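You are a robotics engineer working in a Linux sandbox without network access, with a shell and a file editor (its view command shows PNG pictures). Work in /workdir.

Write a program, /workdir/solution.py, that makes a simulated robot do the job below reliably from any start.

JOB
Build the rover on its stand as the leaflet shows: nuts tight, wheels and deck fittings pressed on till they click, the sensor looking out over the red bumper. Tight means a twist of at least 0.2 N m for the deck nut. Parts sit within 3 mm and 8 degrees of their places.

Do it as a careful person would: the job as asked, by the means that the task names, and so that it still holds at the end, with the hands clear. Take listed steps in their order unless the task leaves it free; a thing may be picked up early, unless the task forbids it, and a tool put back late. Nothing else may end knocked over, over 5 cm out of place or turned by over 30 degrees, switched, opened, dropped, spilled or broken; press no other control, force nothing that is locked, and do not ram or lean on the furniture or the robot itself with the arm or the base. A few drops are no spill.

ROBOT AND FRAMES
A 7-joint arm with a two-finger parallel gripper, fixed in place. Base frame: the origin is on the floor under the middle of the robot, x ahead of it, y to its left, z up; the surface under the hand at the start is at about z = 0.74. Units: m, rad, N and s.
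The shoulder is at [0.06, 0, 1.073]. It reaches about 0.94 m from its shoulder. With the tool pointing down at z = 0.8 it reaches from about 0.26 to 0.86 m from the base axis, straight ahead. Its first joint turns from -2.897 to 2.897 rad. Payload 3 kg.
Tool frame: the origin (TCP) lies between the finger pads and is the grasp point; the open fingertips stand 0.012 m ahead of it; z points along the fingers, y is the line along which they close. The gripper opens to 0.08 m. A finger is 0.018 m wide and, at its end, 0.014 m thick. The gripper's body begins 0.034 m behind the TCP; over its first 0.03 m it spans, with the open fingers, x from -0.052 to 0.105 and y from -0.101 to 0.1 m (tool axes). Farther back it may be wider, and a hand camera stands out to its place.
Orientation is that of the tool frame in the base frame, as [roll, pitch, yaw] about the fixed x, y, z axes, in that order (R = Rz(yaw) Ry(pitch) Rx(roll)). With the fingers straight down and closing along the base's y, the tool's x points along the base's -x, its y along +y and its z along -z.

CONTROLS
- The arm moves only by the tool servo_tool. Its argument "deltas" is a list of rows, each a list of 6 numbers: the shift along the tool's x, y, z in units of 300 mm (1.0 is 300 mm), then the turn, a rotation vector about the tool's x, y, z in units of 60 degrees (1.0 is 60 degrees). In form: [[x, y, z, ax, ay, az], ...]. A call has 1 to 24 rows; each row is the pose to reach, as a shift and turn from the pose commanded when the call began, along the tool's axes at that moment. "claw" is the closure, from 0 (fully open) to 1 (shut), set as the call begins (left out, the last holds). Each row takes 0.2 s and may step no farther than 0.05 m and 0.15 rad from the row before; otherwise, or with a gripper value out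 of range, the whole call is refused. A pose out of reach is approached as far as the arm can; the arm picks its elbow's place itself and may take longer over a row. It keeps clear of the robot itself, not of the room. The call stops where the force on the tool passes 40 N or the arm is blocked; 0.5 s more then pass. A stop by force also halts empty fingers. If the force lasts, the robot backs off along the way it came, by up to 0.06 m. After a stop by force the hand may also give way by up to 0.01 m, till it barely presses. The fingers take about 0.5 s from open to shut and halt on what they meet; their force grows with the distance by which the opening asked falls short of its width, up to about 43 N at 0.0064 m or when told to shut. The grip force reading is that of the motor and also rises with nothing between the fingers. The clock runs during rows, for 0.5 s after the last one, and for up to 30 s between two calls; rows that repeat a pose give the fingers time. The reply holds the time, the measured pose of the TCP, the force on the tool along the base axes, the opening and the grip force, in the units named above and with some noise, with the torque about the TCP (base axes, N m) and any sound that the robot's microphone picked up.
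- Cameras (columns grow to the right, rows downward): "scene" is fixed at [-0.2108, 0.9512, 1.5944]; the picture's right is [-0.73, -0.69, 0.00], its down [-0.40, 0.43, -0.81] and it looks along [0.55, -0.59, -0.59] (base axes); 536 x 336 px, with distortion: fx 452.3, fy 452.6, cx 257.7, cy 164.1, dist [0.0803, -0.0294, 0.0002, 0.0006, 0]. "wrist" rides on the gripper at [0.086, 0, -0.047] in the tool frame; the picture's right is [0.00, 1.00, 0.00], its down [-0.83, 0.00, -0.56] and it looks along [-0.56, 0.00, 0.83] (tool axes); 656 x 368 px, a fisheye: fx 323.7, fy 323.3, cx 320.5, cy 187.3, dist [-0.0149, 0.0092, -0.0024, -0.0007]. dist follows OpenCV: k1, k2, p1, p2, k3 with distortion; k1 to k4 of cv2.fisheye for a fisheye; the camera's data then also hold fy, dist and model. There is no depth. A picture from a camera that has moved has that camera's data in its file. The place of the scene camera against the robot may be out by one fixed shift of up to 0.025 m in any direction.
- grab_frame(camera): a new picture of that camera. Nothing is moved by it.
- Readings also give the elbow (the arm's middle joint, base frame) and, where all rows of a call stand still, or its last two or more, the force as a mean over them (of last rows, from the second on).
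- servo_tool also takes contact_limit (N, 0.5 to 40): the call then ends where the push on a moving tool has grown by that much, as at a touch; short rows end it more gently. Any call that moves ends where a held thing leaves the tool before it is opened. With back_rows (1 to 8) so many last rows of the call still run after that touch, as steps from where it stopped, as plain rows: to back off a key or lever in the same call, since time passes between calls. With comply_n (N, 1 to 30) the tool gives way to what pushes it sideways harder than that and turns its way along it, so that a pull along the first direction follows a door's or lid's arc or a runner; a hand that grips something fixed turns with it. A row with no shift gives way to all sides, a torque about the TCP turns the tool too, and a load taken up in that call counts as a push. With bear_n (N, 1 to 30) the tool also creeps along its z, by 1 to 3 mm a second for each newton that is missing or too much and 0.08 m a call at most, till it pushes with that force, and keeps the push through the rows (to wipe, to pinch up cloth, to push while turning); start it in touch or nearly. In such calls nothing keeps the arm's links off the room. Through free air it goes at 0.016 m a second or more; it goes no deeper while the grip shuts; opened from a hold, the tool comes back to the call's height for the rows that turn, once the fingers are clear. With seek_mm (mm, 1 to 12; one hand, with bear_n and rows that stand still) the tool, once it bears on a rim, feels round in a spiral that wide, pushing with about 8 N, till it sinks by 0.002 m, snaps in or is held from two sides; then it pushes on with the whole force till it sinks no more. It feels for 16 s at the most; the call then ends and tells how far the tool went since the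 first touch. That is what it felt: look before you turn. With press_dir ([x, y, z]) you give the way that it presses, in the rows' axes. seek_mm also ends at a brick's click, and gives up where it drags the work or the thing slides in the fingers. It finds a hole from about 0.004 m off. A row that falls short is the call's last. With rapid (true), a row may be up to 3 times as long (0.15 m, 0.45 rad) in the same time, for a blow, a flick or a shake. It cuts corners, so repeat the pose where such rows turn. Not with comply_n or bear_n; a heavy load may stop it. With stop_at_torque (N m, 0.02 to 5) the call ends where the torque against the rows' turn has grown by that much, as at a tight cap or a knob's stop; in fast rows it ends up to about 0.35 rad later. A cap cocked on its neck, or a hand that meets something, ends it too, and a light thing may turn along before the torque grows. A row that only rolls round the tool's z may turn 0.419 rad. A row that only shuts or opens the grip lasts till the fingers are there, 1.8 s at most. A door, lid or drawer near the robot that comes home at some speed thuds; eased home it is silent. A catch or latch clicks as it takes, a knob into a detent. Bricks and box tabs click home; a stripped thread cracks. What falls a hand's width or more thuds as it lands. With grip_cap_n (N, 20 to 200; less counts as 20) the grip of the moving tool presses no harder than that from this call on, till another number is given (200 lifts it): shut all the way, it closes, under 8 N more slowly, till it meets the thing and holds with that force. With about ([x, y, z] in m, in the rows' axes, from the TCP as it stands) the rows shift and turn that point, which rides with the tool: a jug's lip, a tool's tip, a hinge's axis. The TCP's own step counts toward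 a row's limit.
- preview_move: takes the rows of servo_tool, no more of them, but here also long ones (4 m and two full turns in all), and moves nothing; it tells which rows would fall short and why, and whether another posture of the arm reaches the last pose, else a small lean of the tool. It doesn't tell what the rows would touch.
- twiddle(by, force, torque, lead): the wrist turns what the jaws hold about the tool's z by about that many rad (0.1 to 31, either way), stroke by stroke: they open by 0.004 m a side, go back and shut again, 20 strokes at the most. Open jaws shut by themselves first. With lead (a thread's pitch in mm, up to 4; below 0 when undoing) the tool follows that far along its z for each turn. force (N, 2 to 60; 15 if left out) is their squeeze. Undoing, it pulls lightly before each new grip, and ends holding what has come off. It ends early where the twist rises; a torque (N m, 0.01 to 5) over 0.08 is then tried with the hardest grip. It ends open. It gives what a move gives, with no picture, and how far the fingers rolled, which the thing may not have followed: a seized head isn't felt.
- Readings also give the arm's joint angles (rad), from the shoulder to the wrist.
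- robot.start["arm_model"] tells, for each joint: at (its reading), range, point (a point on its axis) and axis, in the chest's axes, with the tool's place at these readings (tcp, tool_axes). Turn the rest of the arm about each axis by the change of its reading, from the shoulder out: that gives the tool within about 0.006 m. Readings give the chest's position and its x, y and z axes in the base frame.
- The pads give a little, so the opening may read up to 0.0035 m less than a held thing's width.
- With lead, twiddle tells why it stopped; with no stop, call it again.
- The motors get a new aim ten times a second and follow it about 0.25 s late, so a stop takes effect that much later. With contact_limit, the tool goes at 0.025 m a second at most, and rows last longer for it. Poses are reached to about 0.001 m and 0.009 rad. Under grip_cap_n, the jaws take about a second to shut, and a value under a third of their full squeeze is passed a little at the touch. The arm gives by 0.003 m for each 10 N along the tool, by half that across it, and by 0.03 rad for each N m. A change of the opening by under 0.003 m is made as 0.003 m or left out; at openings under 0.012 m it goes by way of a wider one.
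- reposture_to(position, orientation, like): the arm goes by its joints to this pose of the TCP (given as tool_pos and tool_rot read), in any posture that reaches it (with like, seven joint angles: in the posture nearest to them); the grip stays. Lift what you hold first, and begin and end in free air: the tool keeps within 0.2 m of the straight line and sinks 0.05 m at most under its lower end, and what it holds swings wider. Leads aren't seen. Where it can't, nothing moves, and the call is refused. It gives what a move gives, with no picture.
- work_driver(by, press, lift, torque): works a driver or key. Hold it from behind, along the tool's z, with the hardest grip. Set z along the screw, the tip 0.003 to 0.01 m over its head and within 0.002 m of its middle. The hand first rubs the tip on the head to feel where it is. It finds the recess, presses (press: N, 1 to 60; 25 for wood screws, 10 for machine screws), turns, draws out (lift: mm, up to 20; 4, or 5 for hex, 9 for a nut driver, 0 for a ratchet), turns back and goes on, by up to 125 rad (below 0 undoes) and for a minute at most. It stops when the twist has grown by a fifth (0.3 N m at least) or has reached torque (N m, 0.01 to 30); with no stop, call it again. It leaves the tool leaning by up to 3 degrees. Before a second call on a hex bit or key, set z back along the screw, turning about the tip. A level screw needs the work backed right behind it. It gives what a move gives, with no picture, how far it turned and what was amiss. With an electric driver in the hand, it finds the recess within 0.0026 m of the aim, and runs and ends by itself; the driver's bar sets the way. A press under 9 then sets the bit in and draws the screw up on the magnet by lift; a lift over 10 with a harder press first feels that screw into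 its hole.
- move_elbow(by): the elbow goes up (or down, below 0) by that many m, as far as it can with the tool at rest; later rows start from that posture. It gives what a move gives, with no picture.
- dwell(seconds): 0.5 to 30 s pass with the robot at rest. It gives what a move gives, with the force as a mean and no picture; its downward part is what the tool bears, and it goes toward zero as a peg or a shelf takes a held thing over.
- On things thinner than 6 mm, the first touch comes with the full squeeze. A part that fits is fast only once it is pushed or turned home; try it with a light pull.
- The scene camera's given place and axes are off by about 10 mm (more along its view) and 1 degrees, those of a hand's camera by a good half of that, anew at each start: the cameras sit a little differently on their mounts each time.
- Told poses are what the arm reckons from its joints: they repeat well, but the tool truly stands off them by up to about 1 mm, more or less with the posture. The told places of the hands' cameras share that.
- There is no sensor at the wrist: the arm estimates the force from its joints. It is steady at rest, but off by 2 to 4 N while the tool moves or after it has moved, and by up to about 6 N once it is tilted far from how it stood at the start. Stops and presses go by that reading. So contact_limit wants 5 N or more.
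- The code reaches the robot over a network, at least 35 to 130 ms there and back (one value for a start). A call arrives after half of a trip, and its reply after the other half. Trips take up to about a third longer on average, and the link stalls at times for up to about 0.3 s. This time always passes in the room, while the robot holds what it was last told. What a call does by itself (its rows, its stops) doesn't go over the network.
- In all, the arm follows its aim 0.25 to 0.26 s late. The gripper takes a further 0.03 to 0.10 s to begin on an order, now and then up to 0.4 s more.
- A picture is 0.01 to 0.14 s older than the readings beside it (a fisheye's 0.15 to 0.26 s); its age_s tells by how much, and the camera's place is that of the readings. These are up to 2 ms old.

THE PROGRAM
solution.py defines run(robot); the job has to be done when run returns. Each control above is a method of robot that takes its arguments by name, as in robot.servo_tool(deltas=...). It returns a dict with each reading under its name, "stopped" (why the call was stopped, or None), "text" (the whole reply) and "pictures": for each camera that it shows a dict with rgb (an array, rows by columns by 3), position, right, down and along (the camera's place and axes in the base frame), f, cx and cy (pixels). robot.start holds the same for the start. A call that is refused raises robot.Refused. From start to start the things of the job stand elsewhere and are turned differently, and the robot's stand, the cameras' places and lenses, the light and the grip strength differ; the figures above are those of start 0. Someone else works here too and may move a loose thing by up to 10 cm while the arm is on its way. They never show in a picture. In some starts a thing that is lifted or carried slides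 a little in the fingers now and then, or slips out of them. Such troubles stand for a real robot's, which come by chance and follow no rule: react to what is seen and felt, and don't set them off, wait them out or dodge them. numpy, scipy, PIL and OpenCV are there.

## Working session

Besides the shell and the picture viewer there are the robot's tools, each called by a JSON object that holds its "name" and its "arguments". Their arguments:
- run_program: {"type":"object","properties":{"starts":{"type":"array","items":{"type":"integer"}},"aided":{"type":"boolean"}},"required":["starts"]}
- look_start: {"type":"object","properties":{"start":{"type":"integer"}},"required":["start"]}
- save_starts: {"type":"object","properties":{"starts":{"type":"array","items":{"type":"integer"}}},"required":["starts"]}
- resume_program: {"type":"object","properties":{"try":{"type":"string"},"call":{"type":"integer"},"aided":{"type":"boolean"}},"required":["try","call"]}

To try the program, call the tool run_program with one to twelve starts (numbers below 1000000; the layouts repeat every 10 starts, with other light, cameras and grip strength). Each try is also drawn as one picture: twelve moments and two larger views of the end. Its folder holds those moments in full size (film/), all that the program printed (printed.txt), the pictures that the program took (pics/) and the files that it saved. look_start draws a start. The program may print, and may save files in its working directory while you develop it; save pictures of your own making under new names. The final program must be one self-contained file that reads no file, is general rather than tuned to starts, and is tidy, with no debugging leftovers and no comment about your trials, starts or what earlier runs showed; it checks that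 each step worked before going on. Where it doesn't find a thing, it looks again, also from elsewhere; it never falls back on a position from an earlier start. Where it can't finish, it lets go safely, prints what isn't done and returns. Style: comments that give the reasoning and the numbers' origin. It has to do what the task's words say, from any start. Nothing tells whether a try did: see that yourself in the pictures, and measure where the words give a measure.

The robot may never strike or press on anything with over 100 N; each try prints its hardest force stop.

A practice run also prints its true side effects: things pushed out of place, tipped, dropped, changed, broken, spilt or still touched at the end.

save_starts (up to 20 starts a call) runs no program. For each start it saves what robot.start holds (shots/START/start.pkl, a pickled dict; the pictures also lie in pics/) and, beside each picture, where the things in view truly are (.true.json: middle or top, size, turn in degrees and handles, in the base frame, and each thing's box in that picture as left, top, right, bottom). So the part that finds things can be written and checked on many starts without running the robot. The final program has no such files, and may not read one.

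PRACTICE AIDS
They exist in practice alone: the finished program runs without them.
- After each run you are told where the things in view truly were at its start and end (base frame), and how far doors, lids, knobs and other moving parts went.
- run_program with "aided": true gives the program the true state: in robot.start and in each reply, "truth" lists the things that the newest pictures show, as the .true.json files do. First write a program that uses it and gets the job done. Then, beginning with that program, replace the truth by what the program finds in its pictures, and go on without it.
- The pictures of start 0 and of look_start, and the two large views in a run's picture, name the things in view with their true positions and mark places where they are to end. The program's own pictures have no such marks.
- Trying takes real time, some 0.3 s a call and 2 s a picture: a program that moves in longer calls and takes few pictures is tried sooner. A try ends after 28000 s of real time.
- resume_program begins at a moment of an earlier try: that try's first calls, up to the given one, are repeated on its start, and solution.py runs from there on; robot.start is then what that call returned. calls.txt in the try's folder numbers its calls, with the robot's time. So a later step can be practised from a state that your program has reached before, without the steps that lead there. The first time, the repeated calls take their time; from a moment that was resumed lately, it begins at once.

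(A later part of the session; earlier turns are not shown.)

```bash
cd /workdir; cat src/e_find.py src/f_arm.py
```

```text
# ---------------------------------------------------------------------------
# Finding things: colour blobs say where to try, a drawn template says how the
# thing lies, and its edges then give the exact pose.
# ---------------------------------------------------------------------------
UNKNOWN = COLOUR["hand"]


def match_table():
    """MATCH[expected, seen]: +1 where a pixel bears a paint out, -1 where it belies it."""
    M = 2 * np.eye(len(PAINT)) - 1
    c = COLOUR
    M[c["brass"], c["yellow"]] = 1
    M[[c["brass"], c["yellow"]], c["wood"]] = 0  # yellow blurred into grey
    M[c["white"], c["wood"]] = 0  # white lit by the cradle
    M[c["label"], [c["white"], c["table"], c["black"], c["wood"]]] = 1, 0, 0, 0  # it has print on it
    M[c["steel"], [c["table"], c["white"], c["black"]]] = 0, 0.6, -0.4
    M[c["hole"], [c["table"], c["black"], c["wood"], c["yellow"], c["white"], c["orange"]]] = 0.5, 1, 0.5, 0, 0, 0
    M[:, UNKNOWN] = M[UNKNOWN] = M[c["table"]] = 0
    return M


MATCH = match_table()


def paints(picture):
    """The paint of each pixel.  The limits lie midway between the paints' hues and saturations."""
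    hue, sat, value = cv2.split(cv2.cvtColor(cv2.GaussianBlur(picture.rgb, (3, 3), 0.6), cv2.COLOR_RGB2HSV))
    hue = (hue + 60) % 360 - 60
    label = np.where(sat < 0.33, COLOUR["table"], UNKNOWN).astype(np.uint8)
    label[(value < 0.45) & (sat < 0.5)] = COLOUR["black"]
    for name, low, high, least in (("wood", 20, 48, 0.33), ("blue", 205, 240, 0.5), ("red", -25, 11, 0.5),
                                   ("orange", 11, 30, 0.66), ("yellow", 31, 64, 0.62), ("green", 95, 155, 0.33)):
        label[(hue > low) & (hue < high) & (sat > least) & (value > (0.45 if name == "wood" else 0.18))] = COLOUR[name]
    # White is grey that is brighter than any 45 mm square of grey it could be part of.
    grey = label == COLOUR["table"]
    span = (picture.eye[2] - TABLE_Z) / max(-picture.T[2, 2], 0.6)
    square = np.ones((int(picture.focal[0] * 0.045 / span) | 1,) * 2, np.uint8)
    inner = cv2.erode(grey.astype(np.uint8), np.ones((5, 5), np.uint8)) > 0
    floor = cv2.erode(np.where(inner, cv2.blur(value, (5, 5)), 9).astype(np.float32), square)
    ground = cv2.dilate(np.where(floor < 9, floor, 0).astype(np.float32), square)
    label[grey & (value > 1.2 * ground)] = COLOUR["white"]
    columns, rows = np.meshgrid(*map(np.arange, picture.size))
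    label[~picture.inside(np.dstack([columns, rows]), 1)] = UNKNOWN
    return cover(picture, label, picture.hand)


def cover(picture, label, bodies):
    """Blot these bodies out of a picture of labels."""
    for body in bodies:
        for solid in body.shape.solids:
            points = apply(body.T @ solid.T, solid.points)
            points = points[unit(points - picture.eye) @ picture.T[:3, 2] > 0.3]
            if len(points) > 2:
                hull = cv2.convexHull(np.round(picture.project(points)).astype(np.int32))
                cv2.fillConvexPoly(label, hull, UNKNOWN)
                cv2.polylines(label, [hull], True, UNKNOWN, 3)
    return label


def blobs(picture, label, colour, z):
    """Middle (at height z) and area of each patch of one paint."""
    mask = cv2.morphologyEx((label == colour).astype(np.uint8), cv2.MORPH_OPEN, np.ones((2, 2), np.uint8))
    _, _, stats, centres = cv2.connectedComponentsWithStats(mask)
    keep = np.flatnonzero(stats[1:, 4] > 12) + 1
    if not len(keep):
        return []
    points = picture.on_plane(centres[keep], z)
    areas = stats[keep, 4] * ((points - picture.eye) ** 2).sum(1) / picture.focal.prod()
    return list(zip(points, areas))


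def template(picture, body, count, others=()):
    """A grid of pixels over the body, the paint that each should show, and the grid's pitch."""
    reach = picture.focal[0] * body.shape.radius / np.linalg.norm(body.middle - picture.eye) * 1.1
    steps = np.linspace(-reach, reach, count)
    pixels = picture.project(body.middle) + np.stack(np.meshgrid(steps, steps), -1).reshape(-1, 2)
    _, colour, normal, owner = cast([body, *others], picture.eye, picture.rays(pixels))
    colour[(colour == COLOUR["white"]) & (normal[:, 2] < 0.7)] = COLOUR["steel"]  # in shade it is as grey as the table
    hit = owner[:, 0] == 0
    return pixels[hit], colour[hit], steps[1] - steps[0]


def look_up(label, pixels):
    u = np.clip(np.round(pixels).astype(int), 0, np.array(label.shape[::-1]) - 1)
    return label[u[..., 1], u[..., 0]]


def slide(picture, label, body, count, stride):
    """Slide the body's template over the labels: the best share of it borne out, and the pose there."""
    pixels, colour, pitch = template(picture, body, count)
    steps = np.arange(-6, 7) * pitch * stride
    shifts = np.stack(np.meshgrid(steps, steps), -1).reshape(-1, 2)
    score = MATCH[colour, look_up(label, pixels + shifts[:, None])].sum(1) - 1e-3 * np.abs(shifts).sum(1)
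    best = score.argmax()
    middle = picture.on_plane(picture.project(body.middle) + shifts[best], body.middle[2])[0]
    return score[best] / max(len(colour), 1), moved(body.T, middle - body.middle)


def spun(T, about, angle):
    """T turned about the upright through a point."""
    return pose(about) @ rot_z(angle) @ pose(-about) @ T


def guesses(picture, label, kind, rests, spot):
    """The poses near the spot under which the kind best covers the labels."""
    rough = []
    for rest in rests:
        alike = kind.fold if abs(rest[2, 2]) > 0.9 else 1
        turns = 24 // alike if alike else 1
        trials = [slide(picture, label, Part(kind, shift(*spot[:2]) @ rot_z(i * 15 * DEG) @ rest), 20, 1.2)
                  for i in range(turns)]
        rough += [t for i, t in enumerate(trials) if t[0] >= max(trials[i - 1][0], trials[(i + 1) % turns][0])]
    rough.sort(key=lambda t: -t[0])
    fine = [max((slide(picture, label, Part(kind, spun(T, apply(T, kind.shape.middle), a * DEG)), 32, 0.4)
                 for a in (0, -5, 5, -10, 10)), key=lambda t: t[0])
            for share, T in rough[:4] if share > max(0.1, 0.65 * rough[0][0])]
    return [T for share, T in fine if share > max(0.15, 0.7 * max(f[0] for f in fine))]


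def likeness(body, pictures, others):
    """How well the paints agree, from -1 to 1.  Small patches, like a wheel's cap, weigh more than their share."""
    total, count = np.zeros(len(PAINT)), np.zeros(len(PAINT))
    for picture in pictures:
        pixels, colour, _ = template(picture, body, 40, others)
        seen = look_up(picture.labels, pixels)
        told = (seen != UNKNOWN) & (~np.isin(colour, (COLOUR["steel"], COLOUR["label"])) | (MATCH[colour, seen] != 0))
        np.add.at(total, colour[told], MATCH[colour, seen][told])
        np.add.at(count, colour[told], 1)
    return (total / np.sqrt(count + 9)).sum() / max((count / np.sqrt(count + 9)).sum(), 1e-6)


def seeing(body, pictures, most):
    """The nearest of the pictures that have the body in their frame."""
    fit_in = [p for p in pictures if p.inside(p.project(body.middle), 8)]
    return sorted(fit_in, key=lambda p: np.linalg.norm(p.eye - body.middle))[:most]


def near(body, others, distance=0.12):
    return [o for o in others if o is not body and
            np.linalg.norm(o.middle - body.middle) < distance + o.shape.radius + body.shape.radius]


# A part on the table may shift and turn on it; the table's height is known to about half a millimetre.
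ON_TABLE = np.array([10 * MM, 10 * MM, 0.3 * MM, 0.2 * DEG, 0.2 * DEG, 20 * DEG])


SURE = 0.45  # a score that only the real thing gets, even from afar
FAIR = 0.33  # look-alikes stay under 0.3


def judge(part, pictures, others, slack=ON_TABLE, axes=None, reaches=(6, 4, 3, 2, 2)):
    """Fit the part and score it from 0 to 1 by its edges and its paints."""
    others = near(part, others)
    share, weight = fit(part, pictures, others, slack, axes, reaches)
    part.share = share * min(weight / 8, 1)
    part.score = part.share * max(likeness(part, pictures, others), 0)
    return part.score


def overlap(a, b):
    inner = apply(a.T, 0.5 * (a.shape.points[::5] + a.shape.middle))
    return b.distance(inner).min() < 0


def search(kind, wanted, pictures, known, where, fallen=False):
    """What looks like this kind at places that `where` admits, the best first."""
    rests = kind.laid + kind.fallen * fallen
    height = apply(rests[0], kind.shape.middle)[2]
    size = kind.shape.radius ** 2
    seeds = []
    for picture in pictures:
        label = cover(picture, picture.labels.copy(), known)
        seeds += [(np.linalg.norm(spot - picture.eye) * (1 + abs(np.log(area / size / 1.3))), spot, picture, label)
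                  for spot, area in blobs(picture, label, kind.key, height)
                  if 0.08 * size < area < 8 * size and where(spot)]
    best = []
    for _, spot, picture, label in sorted(seeds, key=lambda s: s[0]):
        if any(p.score > SURE and np.linalg.norm(p.middle - spot) < 0.9 * kind.shape.radius for p in best):
            continue
        for T in guesses(picture, label, kind, rests, spot):
            part = Part(kind, T)
            judge(part, seeing(part, pictures, 3), known)
            rivals = [p for p in best if overlap(part, p)]
            if part.score > max([0.1] + [p.score for p in rivals]) and \
                    not any(overlap(part, o) for o in near(part, known, 0)):
                best = [p for p in best if p not in rivals] + [part]
        if sum(p.score > SURE for p in best) >= wanted:
            break
    return sorted(best, key=lambda p: -p.score)


def find_leaflet(pictures, chassis):
    """The leaflet leans back at 60 degrees behind the rover; its white foot is a long straight edge on the table."""
    back, across = np.meshgrid(np.arange(0.1, 0.5, 0.004), np.arange(-0.6, 0.6, 0.005), indexing="ij")
    grid = np.stack([-back, across, 0 * back], -1)
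    best = -np.inf, None
    for yaw in np.arange(-26, 27, 2) * DEG:
        F = pose(np.r_[chassis.T[:2, 3], TABLE_Z]) @ rot_z(heading(chassis.T[:, 0]) + yaw)
        step, count = np.zeros((2, len(back) - 3, back.shape[1]))
        for picture in pictures:
            pixels = picture.project(apply(F, grid))
            white, seen = sample(picture.rgb, pixels).min(2), look_up(picture.labels, pixels) != UNKNOWN
            both = seen[3:] & seen[:-3]
            step += both * (np.clip(white[3:] - np.maximum(white[:-3], 0.85), 0, 0.35) - 0.1)
            count += both
        score = cv2.blur(step / np.maximum(count, 1), (int(LEAFLET_WIDTH / 0.005), 1), borderType=cv2.BORDER_CONSTANT)
        i, j = np.unravel_index(score.argmax(), score.shape)
        if score[i, j] > best[0]:
            best = score[i, j], F @ pose(grid[i + 1, j]) @ rot_y(60 * DEG)
    return Body(LEAFLET, best[1]) if best[0] > 0.06 else None


# ---------------------------------------------------------------------------
# The arm
# ---------------------------------------------------------------------------
class Trouble(Exception):
    """A step did not go as planned; the caller makes things safe and tries again."""


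class Kinematics:
    """The arm's own model, to tell beforehand what it can reach and along which way."""

    def __init__(self, start):
        model = start["arm_model"]
        chest = pose(start["chest position"], np.array(start["chest axes"]).T)
        self.at = np.array(model["at"])
        self.low, self.high = np.array(model["range"]).T
        self.points = apply(chest, model["point"])
        self.axes = unit(np.array(model["axis"]) @ chest[:3, :3].T)
        tool = np.array(model["tool_axes"])
        self.home = chest @ frame(tool[2], tool[0], model["tcp"])
        self.shoulder = self.points[0]
        self.cross = np.cross(np.eye(3), self.axes[:, None])

    def forward(self, q):
        """Tool poses, joint points and joint axes for a batch of postures."""
        n = len(q)
        R, p = np.tile(np.eye(3), (n, 1, 1)), np.zeros((n, 3))
        points, axes = np.zeros((n, 7, 3)), np.zeros((n, 7, 3))
        a = (q - self.at)[..., None, None]
        turns = np.eye(3) + np.sin(a) * self.cross + (1 - np.cos(a)) * (self.cross @ self.cross)
        for j in range(7):
            points[:, j], axes[:, j] = R @ self.points[j] + p, R @ self.axes[j]
            R = R @ turns[:, j]
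            p = points[:, j] - R @ self.points[j]
        T = np.tile(np.eye(4), (n, 1, 1))
        T[:, :3, :3], T[:, :3, 3] = R, p
        return T @ self.home, points, axes

    def seed(self, T):
        """The plain elbow-up posture that faces each pose."""
        q = np.tile([0.0, 0.6, 0.0, 1.9, 0.0, 0.6, 0.0], (len(T), 1))
        wrist = T[:, :3, 3] - 0.2 * T[:, :3, 2] - self.shoulder
        q[:, 0] = np.arctan2(wrist[:, 1], wrist[:, 0])
        now = self.forward(q)[0]
        spin = Rotation.from_matrix(now[:, :3, :3].transpose(0, 2, 1) @ T[:, :3, :3]).as_quat()
        middle = (self.low[6] + self.high[6]) / 2
        q[:, 6] = middle + wrap(2 * np.arctan2(spin[:, 2], spin[:, 3]) - middle)
        return q

    def solve(self, T, q=None, margin=0.08):
        """Damped least squares for a batch of poses: postures, and which are reached."""
        T = np.asarray(T)
        q = self.seed(T) if q is None else np.array(np.broadcast_to(q, (len(T), 7)))
        margin = np.broadcast_to(margin, len(T))[:, None]
        low, high = self.low + margin, self.high - margin
        low[:, 3:4] = 0.47 + 3.5 * margin  # the elbow is stretched at 0.47 rad; at 0.75 there are 7 mm to spare
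        q = np.clip(q, low, high)
        miss, live = np.full(len(T), np.inf), np.arange(len(T))
        for k in range(30):
            now, points, axes = self.forward(q[live])
            spin = np.cross(now[:, :3, :3], T[live, :3, :3], axis=1).sum(2) / 2
            error = np.hstack([T[live, :3, 3] - now[:, :3, 3], 0.3 * spin])
            size = np.linalg.norm(error, axis=1) + ((now[:, :3, :3] * T[live, :3, :3]).sum((1, 2)) < 1)
            go = (size > 0.0005) & ((k < 8) | (size < 0.97 * miss[live]))
            miss[live], live = size, live[go]
            if not len(live):
                break
            J = np.concatenate([np.cross(axes, now[:, None, :3, 3] - points), 0.3 * axes], 2)[go]
            free = np.ones((len(live), 7, 1))
            for _ in range(2):  # a joint that is at its end and pushed outward sits the step out
                W = J * free
                step = (W @ np.linalg.solve(W.transpose(0, 2, 1) @ W + 0.0004 * np.eye(6), error[go, :, None]))[..., 0]
                free[((q[live] <= low[live]) & (step < 0)) | ((q[live] >= high[live]) & (step > 0))] = 0
            step /= np.maximum(1, np.abs(step).max(1, keepdims=True) / 0.4)
            q[live] = np.clip(q[live] + step, low[live], high[live])
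        return q, miss < 0.001


FAR = 0.02  # clearances beyond this are not told apart
HAND_BOXES = np.array([np.r_[s.T[:3, 3], s.half] for s in PALM.solids + FINGER.solids])


class Room:
    """Everything that the hand has to keep off."""

    def __init__(self, bodies, leaflet):
        self.leaflet = leaflet
        self.floor = 0 if leaflet else 0.27  # till the leaflet is found, the hand stays above its height
        self.clouds = [apply(b.T, b.shape.points) for b in bodies + [leaflet] if b]
        self.balls = np.reshape([np.r_[b.middle, b.shape.radius] for b in bodies + [leaflet] if b], (-1, 4))
        self.tops = [(ball[:2], ball[3], cloud[:, 2].max()) for ball, cloud, _ in zip(self.balls, self.clouds, bodies)]

    def points(self, middle, radius, lowest, stride=1):
        close = np.linalg.norm(self.balls[:, :3] - middle, axis=1) < self.balls[:, 3] + radius + FAR
        points = np.vstack([self.clouds[i][::stride] for i in np.flatnonzero(close)] + [np.zeros((0, 3))])
        return points[points[:, 2] > lowest - FAR]

    @staticmethod
    def boxes(opening):
        middle, half = HAND_BOXES[:, :3].copy(), HAND_BOXES[:, 3:]
        middle[len(PALM.solids):, 1] += opening / 2
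        return middle, half

    @staticmethod
    def height(tool, opening=0.04):
        """How far the hand's lowest corner is above the table."""
        middle, half = Room.boxes(opening)
        x, y, z = tool[2, :3]
        return (middle @ [x, -abs(y), z] - half @ np.abs([x, y, z])).min() + tool[2, 3] - TABLE_Z

    def clearance(self, tool, opening):
        """The least distance from the hand to any thing.  The hand is alike on both sides of its y = 0."""
        middle, half = self.boxes(opening)
        for stride in (15, 1):  # a few of the points mostly show a collision already
            points = self.points(apply(tool, [0.02, 0, -0.08]), 0.17, TABLE_Z + self.height(tool), stride)
            p = tool[:3, :3].T @ (points - tool[:3, 3]).T
            p[1] = np.abs(p[1])
            p = p[:, (p[2] < 0.012 + FAR) & (p[1] < 0.102 + FAR) & (np.abs(p[0] - 0.027) < 0.079 + FAR)]
            squares = sum(np.maximum(np.abs(p[i] - middle[:, i, None]) - half[:, i, None], 0) ** 2 for i in range(3))
            if not squares.all():
                break
        return np.sqrt(squares.min(initial=FAR ** 2))

    def load_clearance(self, body):
        points = self.points(body.middle, body.shape.radius, apply(body.T, body.shape.points)[:, 2].min())
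        points = points[np.linalg.norm(points - body.middle, axis=1) < body.shape.radius + FAR]
        return min(body.distance(points).min(), FAR) if len(points) else FAR

    def links_clear(self, joints):
        """For a batch of postures: whether wrist and forearm, 65 mm thick about their axes, pass."""
        links = np.stack([joints[:, 5], 0.6 * joints[:, 5] + 0.4 * joints[:, 3]], 1)
        clear = links[..., 2] > TABLE_Z + 0.08
        for middle, radius, top in self.tops:
            clear &= (links[..., 2] > top + 0.07) | (np.linalg.norm(links[..., :2] - middle, axis=2) > radius + 0.07)
        if self.leaflet:
            clear &= self.leaflet.distance(links) > 0.08
        return clear.all(1)


# The wrist camera in the tool frame, as far as choosing viewpoints needs it.
CAMERA = frame([-0.56, 0, 0.83], EY, (0.086, 0, -0.047))
OPEN = 0.08
LEVERS = np.array([0.8, 0.8, 0.5, 0.5, 0.25, 0.25, 0.15])  # how far each joint swings the hand, in m per rad


class Arm:
    def __init__(self, robot):
        self.robot, self.reading = robot, robot.start
        self.kinematics = Kinematics(robot.start)
        self.mount = np.eye(4)
        self.load = None  # the part in the fingers ...
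        self.hold = None  # ... and the tool's pose in that part's frame
        self.heard = ""

    @property
    def T(self):
        return pose(self.reading["tool_pos"], Rotation.from_euler("xyz", self.reading["tool_rot"]).as_matrix())

    @property
    def opening(self):
        return self.reading["grip_width"]

    @property
    def force(self):
        return np.array(self.reading["force"])

    def call(self, control, **arguments):
        try:
            self.reading = getattr(self.robot, control)(**arguments)
        except self.robot.Refused as refusal:
            raise Trouble(f"{control} was refused: {refusal}")
        self.heard += "".join(line for line in self.reading["text"].splitlines() if line.startswith("heard"))
        if self.load:
            self.load.T = self.T @ inv(self.hold)
        return self.reading

    def rows(self, poses, **options):
        """Pass through these poses.  Returns whether the arm went all the way.

        A call's rows count from the pose last commanded, for which the measured one stands in."""
        origin = self.T
        for i in range(0, len(poses), 20):
            steps = [inv(origin) @ T for T in poses[i:i + 20]]
            deltas = [[float(v) for v in np.r_[D[:3, 3] / 0.3, rotvec(D) / (60 * DEG)]] for D in steps]
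            reply = self.call("servo_tool", deltas=deltas, **options)
            if reply["stopped"] or "out of reach" in reply["text"]:
                return False
            origin = origin @ steps[-1]
        return True

    def line(self, T, step=0.02, **options):
        distance, angle = gap(self.T, T)
        n = int(max(distance / step, angle / 0.1)) + 1
        return self.rows([blend(self.T, T, k / n) for k in range(1, n + 1)], **options)

    def grip(self, opening):
        self.rows([self.T], claw=closure(opening))

    def picture(self):
        time.sleep(0.7)  # the arm settles, and the picture is up to 0.26 s old
        data = self.robot.grab_frame(camera="wrist")["pictures"]["wrist"]
        return Picture(data, self.mount, fingers(self.T, self.opening))

    def strain(self, poses, room):
        """A cost for each pose that grows toward the joints' ends.

        It is inf where the arm can't get with its elbow up and its links clear of things."""
        if not len(poses):
            return np.zeros(0)
        model = self.kinematics
        q, good = model.solve(poses)
        good &= (np.abs(q[:, 2]) < 0.8) & room.links_clear(model.forward(q)[1])
        excess = np.maximum([q[:, 3] - 2.75, 1.1 - q[:, 3], np.abs(q[:, 2]) - 0.3, -0.15 - q[:, 5]], 0)
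        roll = q[:, 6] - (model.low[6] + model.high[6]) / 2
        return np.where(good, [8, 4, 3, 4] @ excess + roll ** 2 / 12, np.inf)

    def ways(self, goal, room, lowest):
        """Ways to the goal that the joints can go, the lowest first: up, across, and down."""
        model = self.kinematics
        postures = model.solve([self.T], self.reading["joint angles"], 0.02)[0][0], model.solve([goal])[0][0]
        for height in (0, 0.87, 0.92, 0.98, 1.06, 1.12)[lowest:]:
            legs = []
            for T, q in zip((self.T, goal), postures):
                # As it rises the arm draws back from its joints' ends, so it may not rise quite straight.
                rise = np.linspace(0, max(height - T[2, 3], 0), 5)[1:]
                legs.append([q, *model.solve([moved(T, h * EZ) for h in rise], q, np.minimum(0.05 + 1.5 * rise, 0.2))[0]])
            stops = legs[0] + legs[1][::-1]
            q = np.vstack([np.linspace(u, v, int(np.abs(v - u) @ LEVERS / 0.012) + 2) for u, v in zip(stops, stops[1:])])
            poses, joints, _ = model.forward(q)
            if room.links_clear(joints[2:]).all():
                yield [self.T, *poses, goal]

    def safe_way(self, goal, room, width, lowest):
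        def margin(T):
            clear = min(room.clearance(T, width), room.height(T) - room.floor)
            return min(clear, room.load_clearance(Body(self.load.shape, T @ inv(self.hold)))) if self.load else clear

        ends = [(T[:3, 3], margin(T)) for T in (self.T, goal)]

        def safe(T):
            # Near the ends the way may be as narrow as they are.  Elsewhere it passes above the
            # tallest loose thing (a wheel in its cradle, 61 mm), in case one has been moved.
            close = [clear for p, clear in ends if np.linalg.norm(T[:2, 3] - p[:2]) < 0.04]
            hanging = min(self.load.shape.radius, 0.045) if self.load else 0
            high = min(room.height(T), T[2, 3] - TABLE_Z - hanging) > 0.07
            return (bool(close) or high) and margin(T) > 0.7 * min(close + [FAR]) - MM

        for way in self.ways(goal, room, lowest):
            if all(map(safe, way)):
                return way
        raise Trouble("there is no clear way")

    def travel(self, goal, room, opening=None):
        """Go to the goal, within a few mm, by the lowest way that keeps clear of things."""
        options = {} if opening is None else {"claw": closure(opening)}
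        for lowest in (0, 2, 3):  # the arm places its elbow itself, so it may fall short where the model would not
            way = self.safe_way(goal, room, max(self.opening, opening or 0), lowest)
            self.rows(thin(way, 0.04, 0.135), **options)
            if self.reading["stopped"]:
                raise Trouble("the arm was stopped on its way")
            distance, angle = gap(self.T, goal)
            if distance < 0.008 and angle < 0.05:
                return
        raise Trouble("the arm fell short")


def closure(opening):
    return float(np.clip(1 - opening / OPEN, 0, 1))


def thin(poses, step, angle):
    """As few of the poses after the first as keep the steps between them this short."""
    kept = [poses[0]]
    for last, T in zip(poses, poses[1:]):
        # The trace of the turn between two poses gives its angle.
        if np.linalg.norm(T[:3, 3] - kept[-1][:3, 3]) > step or \
                (T[:3, :3] * kept[-1][:3, :3]).sum() < 1 + 2 * np.cos(angle):
            kept.append(last)
    return kept[1:] + [poses[-1]]


def lean(T):
    """The tool's angle from straight down."""
    return np.arccos(np.clip(-T[2, 2], -1, 1))
```

```bash
cd /workdir; cat src/g_plan.py src/h_scene.py
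```

```text
# ---------------------------------------------------------------------------
# Planning how to take a part and where to put it
# ---------------------------------------------------------------------------
GAP = 2 * MM      # the least that the hand keeps from any thing
LOW = 1.6 * MM    # ... and from the table, whose height is better known
HOVER = 0.065     # from this far behind a grasp the camera sees the part in the middle of its picture
RELEASE = 5 * MM  # the fingers let go by opening this much wider than the part
TILTS = range(-60, 61, 5)
SHALLOW = (0, 0), (6 * MM, 0), (0, 5 * MM), (0, 9 * MM)  # in a tight place the fingers stop short, backward or upward


class Seat:
    """Where a part belongs: its pose on the chassis, the way it goes on, and how far that is from the first touch."""

    def __init__(self, name, T, entry, way=-EZ):
        self.kind, self.T, self.entry, self.way = KINDS[name], T, entry * MM, way
        self.clicks = name in ("wheel", "control unit", "beacon", "sensor")
        self.loose = 7 * MM if name == "nut" else 0  # a nut slides on only as far as its thread
        self.part = None


def seats():
    """The leaflet's steps 2 to 10, in its order."""
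    def at(x, y, z, R=np.eye(4)):
        return shift(x * MM, y * MM, z * MM) @ R

    # Each motor's shaft points outward, its yellow end toward the nearer end of the chassis.
    motors = [at(39 * sx, 40 * sy, 11, frame(-sx * sy * EZ, -sx * EX)) for sx, sy in CORNERS]
    return [
        [Seat("power pack", at(0, 0, 9.5), 6)],
        [Seat("motor", T, 6) for T in motors],
        [Seat("spacer", at(52 * s, 0, 11), 40) for s in (1, -1)],
        [Seat("deck", at(0, 0, 22), 18)],
        [Seat("nut", at(52 * s, 0, 33), 14) for s in (1, -1)],
        [Seat("wheel", at(58.5 * sx, 65.4 * sy, 11, frame(sy * EY, EX)), 10, -sy * EY) for sx, sy in CORNERS],
        [Seat("control unit", at(0, 0, 37), 16)],
        [Seat("beacon", at(95, 38 * s, 26), 8) for s in (1, -1)],
        [Seat("sensor", at(95, 0, 26), 9)]]


class Grasp:
    def __init__(self, hold, width, cost, rest):
        self.hold, self.width, self.cost = hold, width, cost  # hold: the tool's pose in the part's frame
        self.rest = rest  # how the part is to lie when it is set down
        self.least = width  # the width once the part has squared up to the pads
        self.opening = self.exit = None


def grasps(kind, T, tilts, rest=None, skews=(0,)):
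    """Ways to hold a part that lies at T, tilted about the closing axis by each of these degrees.

    With a rest, they also serve to set it down that way up; without, to fit it.  A skewed
    grasp closes so many degrees off the part's own axes; that will do to pull it out of a corner."""
    found, rests = [], None if rest is None else rest @ kind.alike
    for (rank, (point, axis, least)), skew in itertools.product(enumerate(kind.grips), skews):
        axes = ring(24) if not kind.fold and not axis[2] else np.array([axis, -axis])
        for y in axes @ (rot_z(skew * DEG) @ T)[:3, :3].T:
            if abs(y[2]) > (0.05 if skew else 0.55):
                continue
            upright, width = frame(-EZ + y * y[2], np.cross(EZ, y), apply(T, point)), least
            if skew:
                p = apply(inv(upright) @ T, kind.shape.points)
                across = p[np.abs(p[:, 0]) < 0.012, 1]
                upright, width = upright @ shift(y=(across.min() + across.max()) / 2), np.ptp(across)
            for tilt, (back, up) in itertools.product(tilts, [(0, 0)] if rest is None else SHALLOW):
                tool = moved(upright @ rot_y(tilt * DEG) @ shift(z=-back), up * EZ)
                rise = max(LOW - Room.height(tool, width + 0.016), kind.rise if rest is None else 0)
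                hold, more, steep, down = inv(T) @ moved(tool, rise * EZ), 0, abs(tilt) * DEG, None
                if rest is not None:
                    down = rests[(rests[:, 2, :3] @ hold[:3, 2]).argmin()]
                    more = max(LOW - Room.height(down @ hold, width + 0.01), 0)
                    hold, steep = moved(hold, more * down[2, :3]), max(steep, lean(down @ hold))
                # The pads reach 12 mm past the TCP, so it may stand off the grip's point by nearly that.
                off = rise + back + up
                if max(off, more) < 11.5 * MM and off + more < 18 * MM and steep < 61 * DEG and width < OPEN - 7 * MM:
                    cost = rank + (off + more) / (8 * MM) + 3 * steep + 6 * abs(y[2]) + (3 + abs(skew) / 20 if skew else 0)
                    found.append(Grasp(hold, width, cost, down))
                    found[-1].least = min(least, width)
    return found


class Planner:
    """Plans for one part, among the bodies that are there besides it."""

    def __init__(self, arm, part, bodies, leaflet, chassis, targets, spots):
        self.arm, self.kind, self.failed, self.chassis, self.spots = arm, part.kind, part.failed, chassis, spots
        self.goals = [(seat, chassis @ seat.T @ S) for seat in targets for S in part.kind.alike]
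        self.seatings = {}
        self.room = Room(bodies, leaflet)

    def strain(self, tools):
        """The arm's strain at each of these poses or at the hover behind it."""
        tools = np.reshape(tools, (-1, 4, 4))
        return self.arm.strain(np.vstack([tools, tools @ shift(z=-HOVER)]), self.room).reshape(2, -1).max(0)

    def entry(self, tool, opening):
        """The clearance of the hand as it comes down its own axis to the pose."""
        clear = FAR
        for back in (0, 0.012, 0.03, HOVER):
            clear = min(clear, self.room.clearance(tool @ shift(z=-back), opening))
            if clear < 0.5 * GAP:
                break
        return clear

    def exit(self, T, grasp):
        """The steps by which to lift the held part out; None if it is hemmed in."""
        tool = T @ grasp.hold
        back = -tool[:3, 2]
        snug = min(self.room.load_clearance(Body(self.kind.shape, T)), 1.5 * MM) - 0.5 * MM

        def free(step):
            return self.room.clearance(moved(tool, step), grasp.width) > GAP and \
                self.room.load_clearance(Body(self.kind.shape, moved(T, step))) > snug

        # From under the chassis a part first has to come out sideways.
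        ways = [(0 * EZ, EZ), (0 * EZ, back)] + [(d * out, EZ) for d in (0.015, 0.04) for out in self.outward(T)]
        for aside, way in ways:
            path = [3 * MM * EZ + aside * k for k in (0.5, 1)]
            path += [path[-1] + d * way for d in (0.008, 0.018, 0.03, 0.045, HOVER)]
            if all(map(free, path)) and self.arm.strain([moved(tool, path[-1])], self.room)[0] < np.inf:
                return path
        return None

    def outward(self, T):
        """The directions that lead a part at T away from the chassis."""
        x, y = (np.sign(apply(inv(self.chassis), T[:3, 3])[i]) * self.chassis[:3, i] for i in (0, 1))
        return x, y, unit(x + y)

    def can_take(self, T, grasp):
        """Whether the hand gets in and out.  Settles how wide it opens and which way it leaves."""
        tool = T @ grasp.hold
        if Room([Body(self.kind.shape, T)], None).clearance(tool, grasp.width + 4 * MM) < 1.2 * MM:
            return False
        for spare, least in ((16, 2 * GAP), (11, 1.5 * GAP), (7, GAP)):
            grasp.opening = min(grasp.width + spare * MM, OPEN)
            if self.entry(tool, grasp.opening) >= least:
                grasp.exit = self.exit(T, grasp)
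                return grasp.exit is not None
        return False

    def takes(self, T, options):
        """Those of the grasps that can be made, the plain and roomy ones first.

        The dearer a check, the later it comes: each stage can only add to the cost of a grasp."""
        queue = sorted((g.cost + 4 * sum(gap(T @ g.hold, tool)[1] < 0.3 for tool in self.failed), i, 0)
                       for i, g in enumerate(options))
        while queue:
            if queue[0][2] == 0:
                batch = [heapq.heappop(queue) for _ in range(min(len(queue), 100))]
                fresh = [(cost, i) for cost, i, stage in batch if stage == 0]
                strains = self.strain([T @ options[i].hold for _, i in fresh])
                for item in [b for b in batch if b[2]] + [(c + s, i, 1) for (c, i), s in zip(fresh, strains) if s < np.inf]:
                    heapq.heappush(queue, item)
                continue
            cost, i, stage = heapq.heappop(queue)
            grasp = options[i]
            if stage == 1:
                room = self.room.clearance(T @ grasp.hold, grasp.width + 7 * MM)
                if room >= GAP:
                    heapq.heappush(queue, (cost + 3 * max(1 - room / 0.01, 0), i, 2))
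            elif self.can_take(T, grasp):
                grasp.cost = cost
                yield grasp

    def shifts(self, T, rest):
        """The grasps with which the part can be taken and set down in this rest."""
        yield from self.takes(T, grasps(self.kind, T, TILTS, rest))
        if (rest @ self.kind.alike)[:, 2, :3].dot(T[2, :3]).max() > 0.98 and (self.kind.fold or abs(T[2, 2]) < 0.5):
            yield from self.takes(T, grasps(self.kind, T, TILTS, rest, (-40, -20, 20, 40)))

    def effort(self, T):
        """The cost of the easiest way to get the part out at all."""
        rest = max(self.kind.rests, key=lambda R: (R @ self.kind.alike)[:, 2, :3].dot(T[2, :3]).max())
        return next((g.cost for g in self.shifts(T, rest)), np.inf)

    def seating(self, grasp):
        """The best seat for a part held so, and the tool's pose there; None if the hand can't get to any.

        Parts are fitted with the tool pointing down, except that a wheel may be held at a slant."""
        hold = grasp.hold if self.kind.fold else rot_z(-heading(grasp.hold[:, 1])) @ grasp.hold
        key = tuple(np.round(np.r_[hold[:3, 3] / MM, hold[:3, 1:3].ravel() * 10]) + 0.0)
        if key not in self.seatings:
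            limit = (50 if self.kind.name == "wheel" else 3) * DEG
            goals = [(seat, T @ hold) for seat, T in self.goals if lean(T @ hold) < limit]
            costs = self.strain([tool for _, tool in goals]) + [4 * lean(tool) for _, tool in goals]
            best = np.inf, None
            for cost, i in sorted(zip(costs, itertools.count())):
                seat, tool = goals[i]
                if cost < best[0]:
                    start = moved(tool, -self.chassis[:3, :3] @ seat.way * (seat.entry + 0.012))
                    clear = min(self.entry(tool, grasp.width + RELEASE), self.entry(start, grasp.width))
                    cost += 3 * max(1 - clear / 0.006, 0)
                    if clear > 0.5 * GAP and cost < best[0]:
                        best = cost, goals[i]
            self.seatings[key] = best[1]
        return self.seatings[key]

    def direct(self, T):
        """A grasp with which the part goes straight to a seat: (grasp, seat, the tool's pose there), or None."""
        wheel = self.kind.name == "wheel"
        if not self.turns_needed(T):
            options = grasps(self.kind, T, (0, 10, -10, 20, -20, 32, -32, 45, -45) if wheel else (0,))
            for grasp in itertools.islice(self.takes(T, options), 30):
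                if self.seating(grasp):
                    return (grasp, *self.seating(grasp))
        return None

    def turns_needed(self, T):
        """How many quarter turns lie between a part at T and the nearest of its seats."""
        nearest = max(T[2, :3] @ goal[2, :3] for _, goal in self.goals)
        if self.kind.name == "wheel":  # lying with its cap up, it is taken and fitted at a slant
            return int(T[2, 2] < -0.7)
        return int(round(np.arccos(np.clip(nearest, -1, 1)) / (np.pi / 2)))

    def puts(self, grasp):
        """Poses in which the part, held so, can be set down at a free spot."""
        poses = [shift(*spot) @ rot_z(yaw) @ grasp.rest for spot in self.spots for yaw in np.arange(0, 360, 30) * DEG]
        tools = [T @ grasp.hold for T in poses]
        costs = self.strain(tools) + np.arange(len(tools)) // 12 * 0.3
        for i in np.argsort(costs):
            if costs[i] < 3 and self.entry(tools[i], grasp.width + 2 * RELEASE) > 3 * GAP and \
                    self.room.load_clearance(Body(self.kind.shape, poses[i])) > 0.015:
                yield poses[i]

    def staged(self, T, must_turn=False):
        """A grasp and a pose on the table that bring the part nearer to being fitted: (grasp, pose), or None.

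        That is a quarter turn toward its seat or, failing that, a move to where such a turn or the fitting works."""
        needed = self.turns_needed(T)
        for rest in sorted(self.kind.rests, key=self.turns_needed):
            turns = self.turns_needed(rest)
            if turns > needed - must_turn:
                break
            for grasp in itertools.islice(self.shifts(T, rest), 6):
                for put in itertools.islice(self.puts(grasp), 12):
                    if self.direct(put) or 0 < turns < needed or (turns and not must_turn and self.staged(put, True)):
                        return grasp, put
        return None


def free_spots(part, bodies, chassis, table):
    """Roomy places to set the part down: between things that lie on the table, in easy reach, off the rover."""
    grid = np.stack(np.meshgrid(np.arange(-0.3, 0.3, 0.015), np.arange(-0.6, 0.6, 0.015), 0), -1).reshape(-1, 3)
    grid = grid[(np.abs(grid[:, 0] - 0.01) > 0.16) | (np.abs(grid[:, 1]) > 0.15)]
    points = apply(chassis, grid)
    points[:, 2] = TABLE_Z + 0.01
    reach = np.hypot(points[:, 0], points[:, 1])
    inside = np.array([cv2.pointPolygonTest(table, (float(x), float(y)), True) for x, y, _ in points])
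    room = np.min([b.distance(points) for b in bodies], 0) - min(part.shape.radius, 0.06)
    merit = np.minimum(room, 0.07) - 0.3 * np.maximum(np.abs(reach - 0.53) - 0.13, 0) \
        - 0.04 * np.linalg.norm(points - part.middle, axis=1)
    merit[(inside < 0.5 * part.shape.radius) | (room < 0.015) | (reach < 0.33)] = -np.inf
    spots = []
    while len(spots) < 6 and merit.max() > -np.inf:
        spots.append(points[merit.argmax(), :2])
        merit[np.linalg.norm(points[:, :2] - spots[-1], axis=1) < 0.05] = -np.inf
    return spots


# ---------------------------------------------------------------------------
# What lies where
# ---------------------------------------------------------------------------
HIGH, CLOSE = 0.38, 0.21  # viewing distances: from above the leaflet, and for exact poses


class Scene:
    def __init__(self, arm):
        self.arm = arm
        self.chassis = self.leaflet = self.table = None
        self.fixed, self.parts = [], []

    def bodies(self, *but):
        return [b for b in self.fixed + self.parts if b is not self.arm.load and b not in but]

    def room(self, *but):
        return Room(self.bodies(*but), self.leaflet)

    def loose(self, kind=None):
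        return [p for p in self.parts if not p.fitted and kind in (None, p.kind)]

    def at(self, x, y):
        """The point on the table at this place in the chassis' axes."""
        return np.r_[apply(self.chassis.T, [x, y, 0])[:2], TABLE_Z]

    def look(self, target, distance, facing=None, tilt=15):
        """A picture of the target, as nearly from this distance, heading and tilt as the arm can; None if it can't."""
        facing = heading(target) if facing is None else facing
        room, views = self.room(), []
        for more, turned, steeper in itertools.product((0, 0.05, 0.1), (0, 25, -25, 50, -50, 90, -90), (0, 15, 30)):
            ahead = level(facing + turned * DEG)
            along = np.sin((tilt + steeper) * DEG) * ahead - np.cos((tilt + steeper) * DEG) * EZ
            camera = frame(along, np.cross(ahead, along), target - (distance + more) * along)
            views.append((500 * more + abs(turned) + 1.2 * steeper, camera @ inv(CAMERA)))
        views = [T for _, T in sorted(views, key=lambda v: v[0]) if room.height(T) > room.floor + 0.012]
        views = [T for T, strain in zip(views, self.arm.strain(views, room)) if strain < 2.5]
        for T in itertools.islice((T for T in views if room.clearance(T, OPEN) > 0.9 * FAR), 4):
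            try:
                self.arm.travel(T, room)
                return self.arm.picture()
            except Trouble as trouble:
                note("look:", trouble)  #D
                continue
        return None

    def find_chassis(self):
        """Look at the blue patches of the first pictures, then all over the table.  Returns the picture that shows it."""
        first = self.arm.reading["pictures"]
        pictures = Picture(first["scene"]), Picture(first["wrist"], hand=fingers(self.arm.T, self.arm.opening))
        patches = [b for p in pictures for b in blobs(p, p.labels, ROVER.key, ROVER.rests[0][2, 3])]
        spots = [spot for spot, area in sorted(patches, key=lambda b: -b[1])
                 if area > 0.002 and 0.3 < np.hypot(*spot[:2]) < 0.9]
        for spot in spots[:3] + [0.6 * level(a * DEG) for a in (0, 30, -30, 60, -60)]:
            picture = self.look(np.r_[spot[:2], TABLE_Z], HIGH)
            found = search(ROVER, 1, [picture], [], lambda p: True) if picture else []
            note("chassis", spot, [p.score for p in found])  #D
            if found and found[0].score > 0.2:
                self.chassis = found[0]
                self.fixed = [self.chassis, Body(STAND, self.chassis.T)]
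                return picture
        raise Trouble("the chassis is nowhere to be seen")

    def survey(self):
        """Find the chassis, the leaflet and the parts, and true up the camera's mount on the way."""
        pictures = [self.find_chassis()]
        back = heading(-self.chassis.T[:, 0])
        pictures += [self.look(self.at(-0.03, y), HIGH) for y in (-0.16, -0.36, 0.16, 0.36)]
        pictures = [p for p in pictures if p]
        self.leaflet = find_leaflet(pictures, self.chassis)
        if not self.leaflet:
            pictures += filter(None, [self.look(self.at(-0.2, y), HIGH + 0.05, back) for y in (0.15, -0.15)])
            self.leaflet = find_leaflet(pictures, self.chassis)
        if not self.leaflet:
            raise Trouble("the leaflet, which the arm has to keep off, is nowhere to be seen")
        middle = self.chassis.middle
        close = [p for p in (self.look(middle, CLOSE, back + a * DEG, tilt) for a, tilt in
                             ((100, 20), (55, 35), (0, 15), (-55, 35), (-100, 20))) if p]
        for views in (close, close + pictures):
            self.arm.mount, share = calibrate([self.chassis], views, self.fixed[1:], self.arm.mount)
            self.fixed[1].T = self.chassis.T
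            for picture in pictures:
                picture.T = picture.told @ self.arm.mount
        note("mount", self.arm.mount[:3, 3] / MM, rotvec(self.arm.mount) / MM, share, self.chassis.T[:3, 3])  #D
        if share < 0.4:
            raise Trouble("the chassis does not look as the leaflet shows it")
        self.gather(pictures + close)
        self.sweep()
        for wheel in self.loose(KINDS["wheel"]):
            self.fixed.append(Body(CRADLE, pose(np.r_[wheel.T[:2, 3], TABLE_Z]) @ rot_z(heading(wheel.T[:, 2]) + np.pi / 2)))
        outline = np.vstack([apply(b.T, b.shape.points)[:, :2] for b in self.bodies()])
        self.table = cv2.convexHull(outline.astype(np.float32))

    def sweep(self):
        """While parts are missing, look the whole work place over from one side and then from the other."""
        for turned in (45, -45):
            if self.missing():
                spots = [self.at(x, y) for y in (-0.4, -0.2, 0, 0.2, 0.4) for x in (0.13, -0.13)]
                views = [self.look(spot, 0.27, heading(spot) + turned * DEG, 20) for spot in spots]
                self.gather([p for p in views if p], fallen=True)

    def missing(self):
        return {kind: n for kind in KINDS.values() if (n := kind.count - sum(p.kind is kind for p in self.parts)) > 0}

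    def on_table(self, spot):
        x, y, _ = apply(inv(self.chassis.T), spot)
        return abs(x) < 0.4 and abs(y) < 0.7 and apply(inv(self.leaflet.T), spot)[2] > -0.01

    def gather(self, pictures, fallen=False):
        """Add the missing parts that these pictures show.  A doubtful one gets a close look first."""
        doubtful = []
        for kind, wanted in self.missing().items():
            found = search(kind, wanted, pictures, self.bodies() + [self.leaflet], self.on_table, fallen)
            note("gather", kind.name, [round(p.score, 2) for p in found])  #D
            self.parts += [p for p in found[:wanted] if p.score > SURE]
            doubtful += [p for p in found[:wanted + 2] if p.score <= SURE]
        for guess in sorted(doubtful, key=lambda p: -p.score):
            if guess.kind in self.missing() and not any(overlap(guess, p) for p in near(guess, self.parts, 0)):
                picture = self.look(guess.middle, CLOSE - 0.03)
                found = search(guess.kind, 1, [picture], self.bodies() + [self.leaflet],
                               lambda spot: np.linalg.norm(spot - guess.middle) < 0.03, fallen) if picture else []
                note("close", guess.kind.name, guess.middle, guess.score, [round(p.score, 2) for p in found])  #D
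                self.parts += [p for p in found[:1] if p.score > FAIR]

    def confirm(self, part, pictures):
        """Fit a loose part anew to close pictures.  Returns whether it is still there."""
        others = self.bodies(part)
        rivals = [Part(part.kind, part.T @ flip) for flip in part.kind.flips]
        best = max(rivals, key=lambda p: judge(p, pictures, others, reaches=(9, 6, 4, 3, 2, 2)))
        note("confirm", part.kind.name, [round(float(p.score), 2) for p in rivals], best.share, mm(inv(part.T) @ best.T), truly(best))  #D
        # In the hand's shadow the paints may fail, but not the edges.
        there = best.score > FAIR or best.share > (0.3 if part.vouched and len(pictures) == 1 else 0.65)
        if there:
            part.T = best.T
        return there

    def views(self, spot, distance, turns=(0, 60, -60)):
        return [p for p in (self.look(spot, distance, heading(spot) + a * DEG, 25) for a in turns) if p]

    def review(self, spot):
        """Look a place over: strike off the loose parts that are gone from it, and find what is missing."""
        spot = np.r_[spot[:2], TABLE_Z + 0.02]
        pictures = self.views(spot, 0.25)
        self.refit_rover(pictures)
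        for part in self.loose():
            if np.linalg.norm(part.middle - spot) < 0.16 and seeing(part, pictures, 3):
                part.vouched = self.confirm(part, seeing(part, pictures, 3))
                if not part.vouched:
                    self.parts.remove(part)
        self.gather(pictures, fallen=True)
        self.sweep()

    def seated(self, part, picture, clicked):
        """Whether the part is seen on its seat; if one picture leaves a doubt, from more sides."""
        def share(pictures):
            seen = Part(part.kind, part.T)
            result = fit(seen, pictures, near(part, self.bodies()), np.r_[[0.7 * MM] * 3, [1 * DEG] * 3], reaches=(3, 2, 2))
            note("seated", part.kind.name, *result, mm(inv(part.T) @ seen.T), truly(part))  #D
            return result[0]

        return share([picture]) > 0.3 or clicked or share(self.views(part.middle, CLOSE)) > 0.2

    def refit_rover(self, pictures):
        """The chassis has about a millimetre of play in its stand.  Follow it, with all that is on it."""
        fitted = [p for p in self.parts if p.fitted]
        decks = [p for p in fitted if p.kind.name == "deck"]
        body = decks[0] if decks else self.chassis
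        seen = Body(body.shape, body.T)
        others = self.bodies(body) + ([self.arm.load] if self.arm.load else [])
        share, weight = fit(seen, pictures, others, np.array([1.5 * MM, 1.5 * MM, 0.01 * MM, 1e-5, 1e-5, 1.5 * DEG]))
        note("rover", share, weight, mm(inv(body.T) @ seen.T), truly(seen))  #D
        if share > 0.5 and weight > 30:
            change = seen.T @ inv(body.T)
            for part in [self.chassis] + fitted:
                part.T = change @ part.T
```

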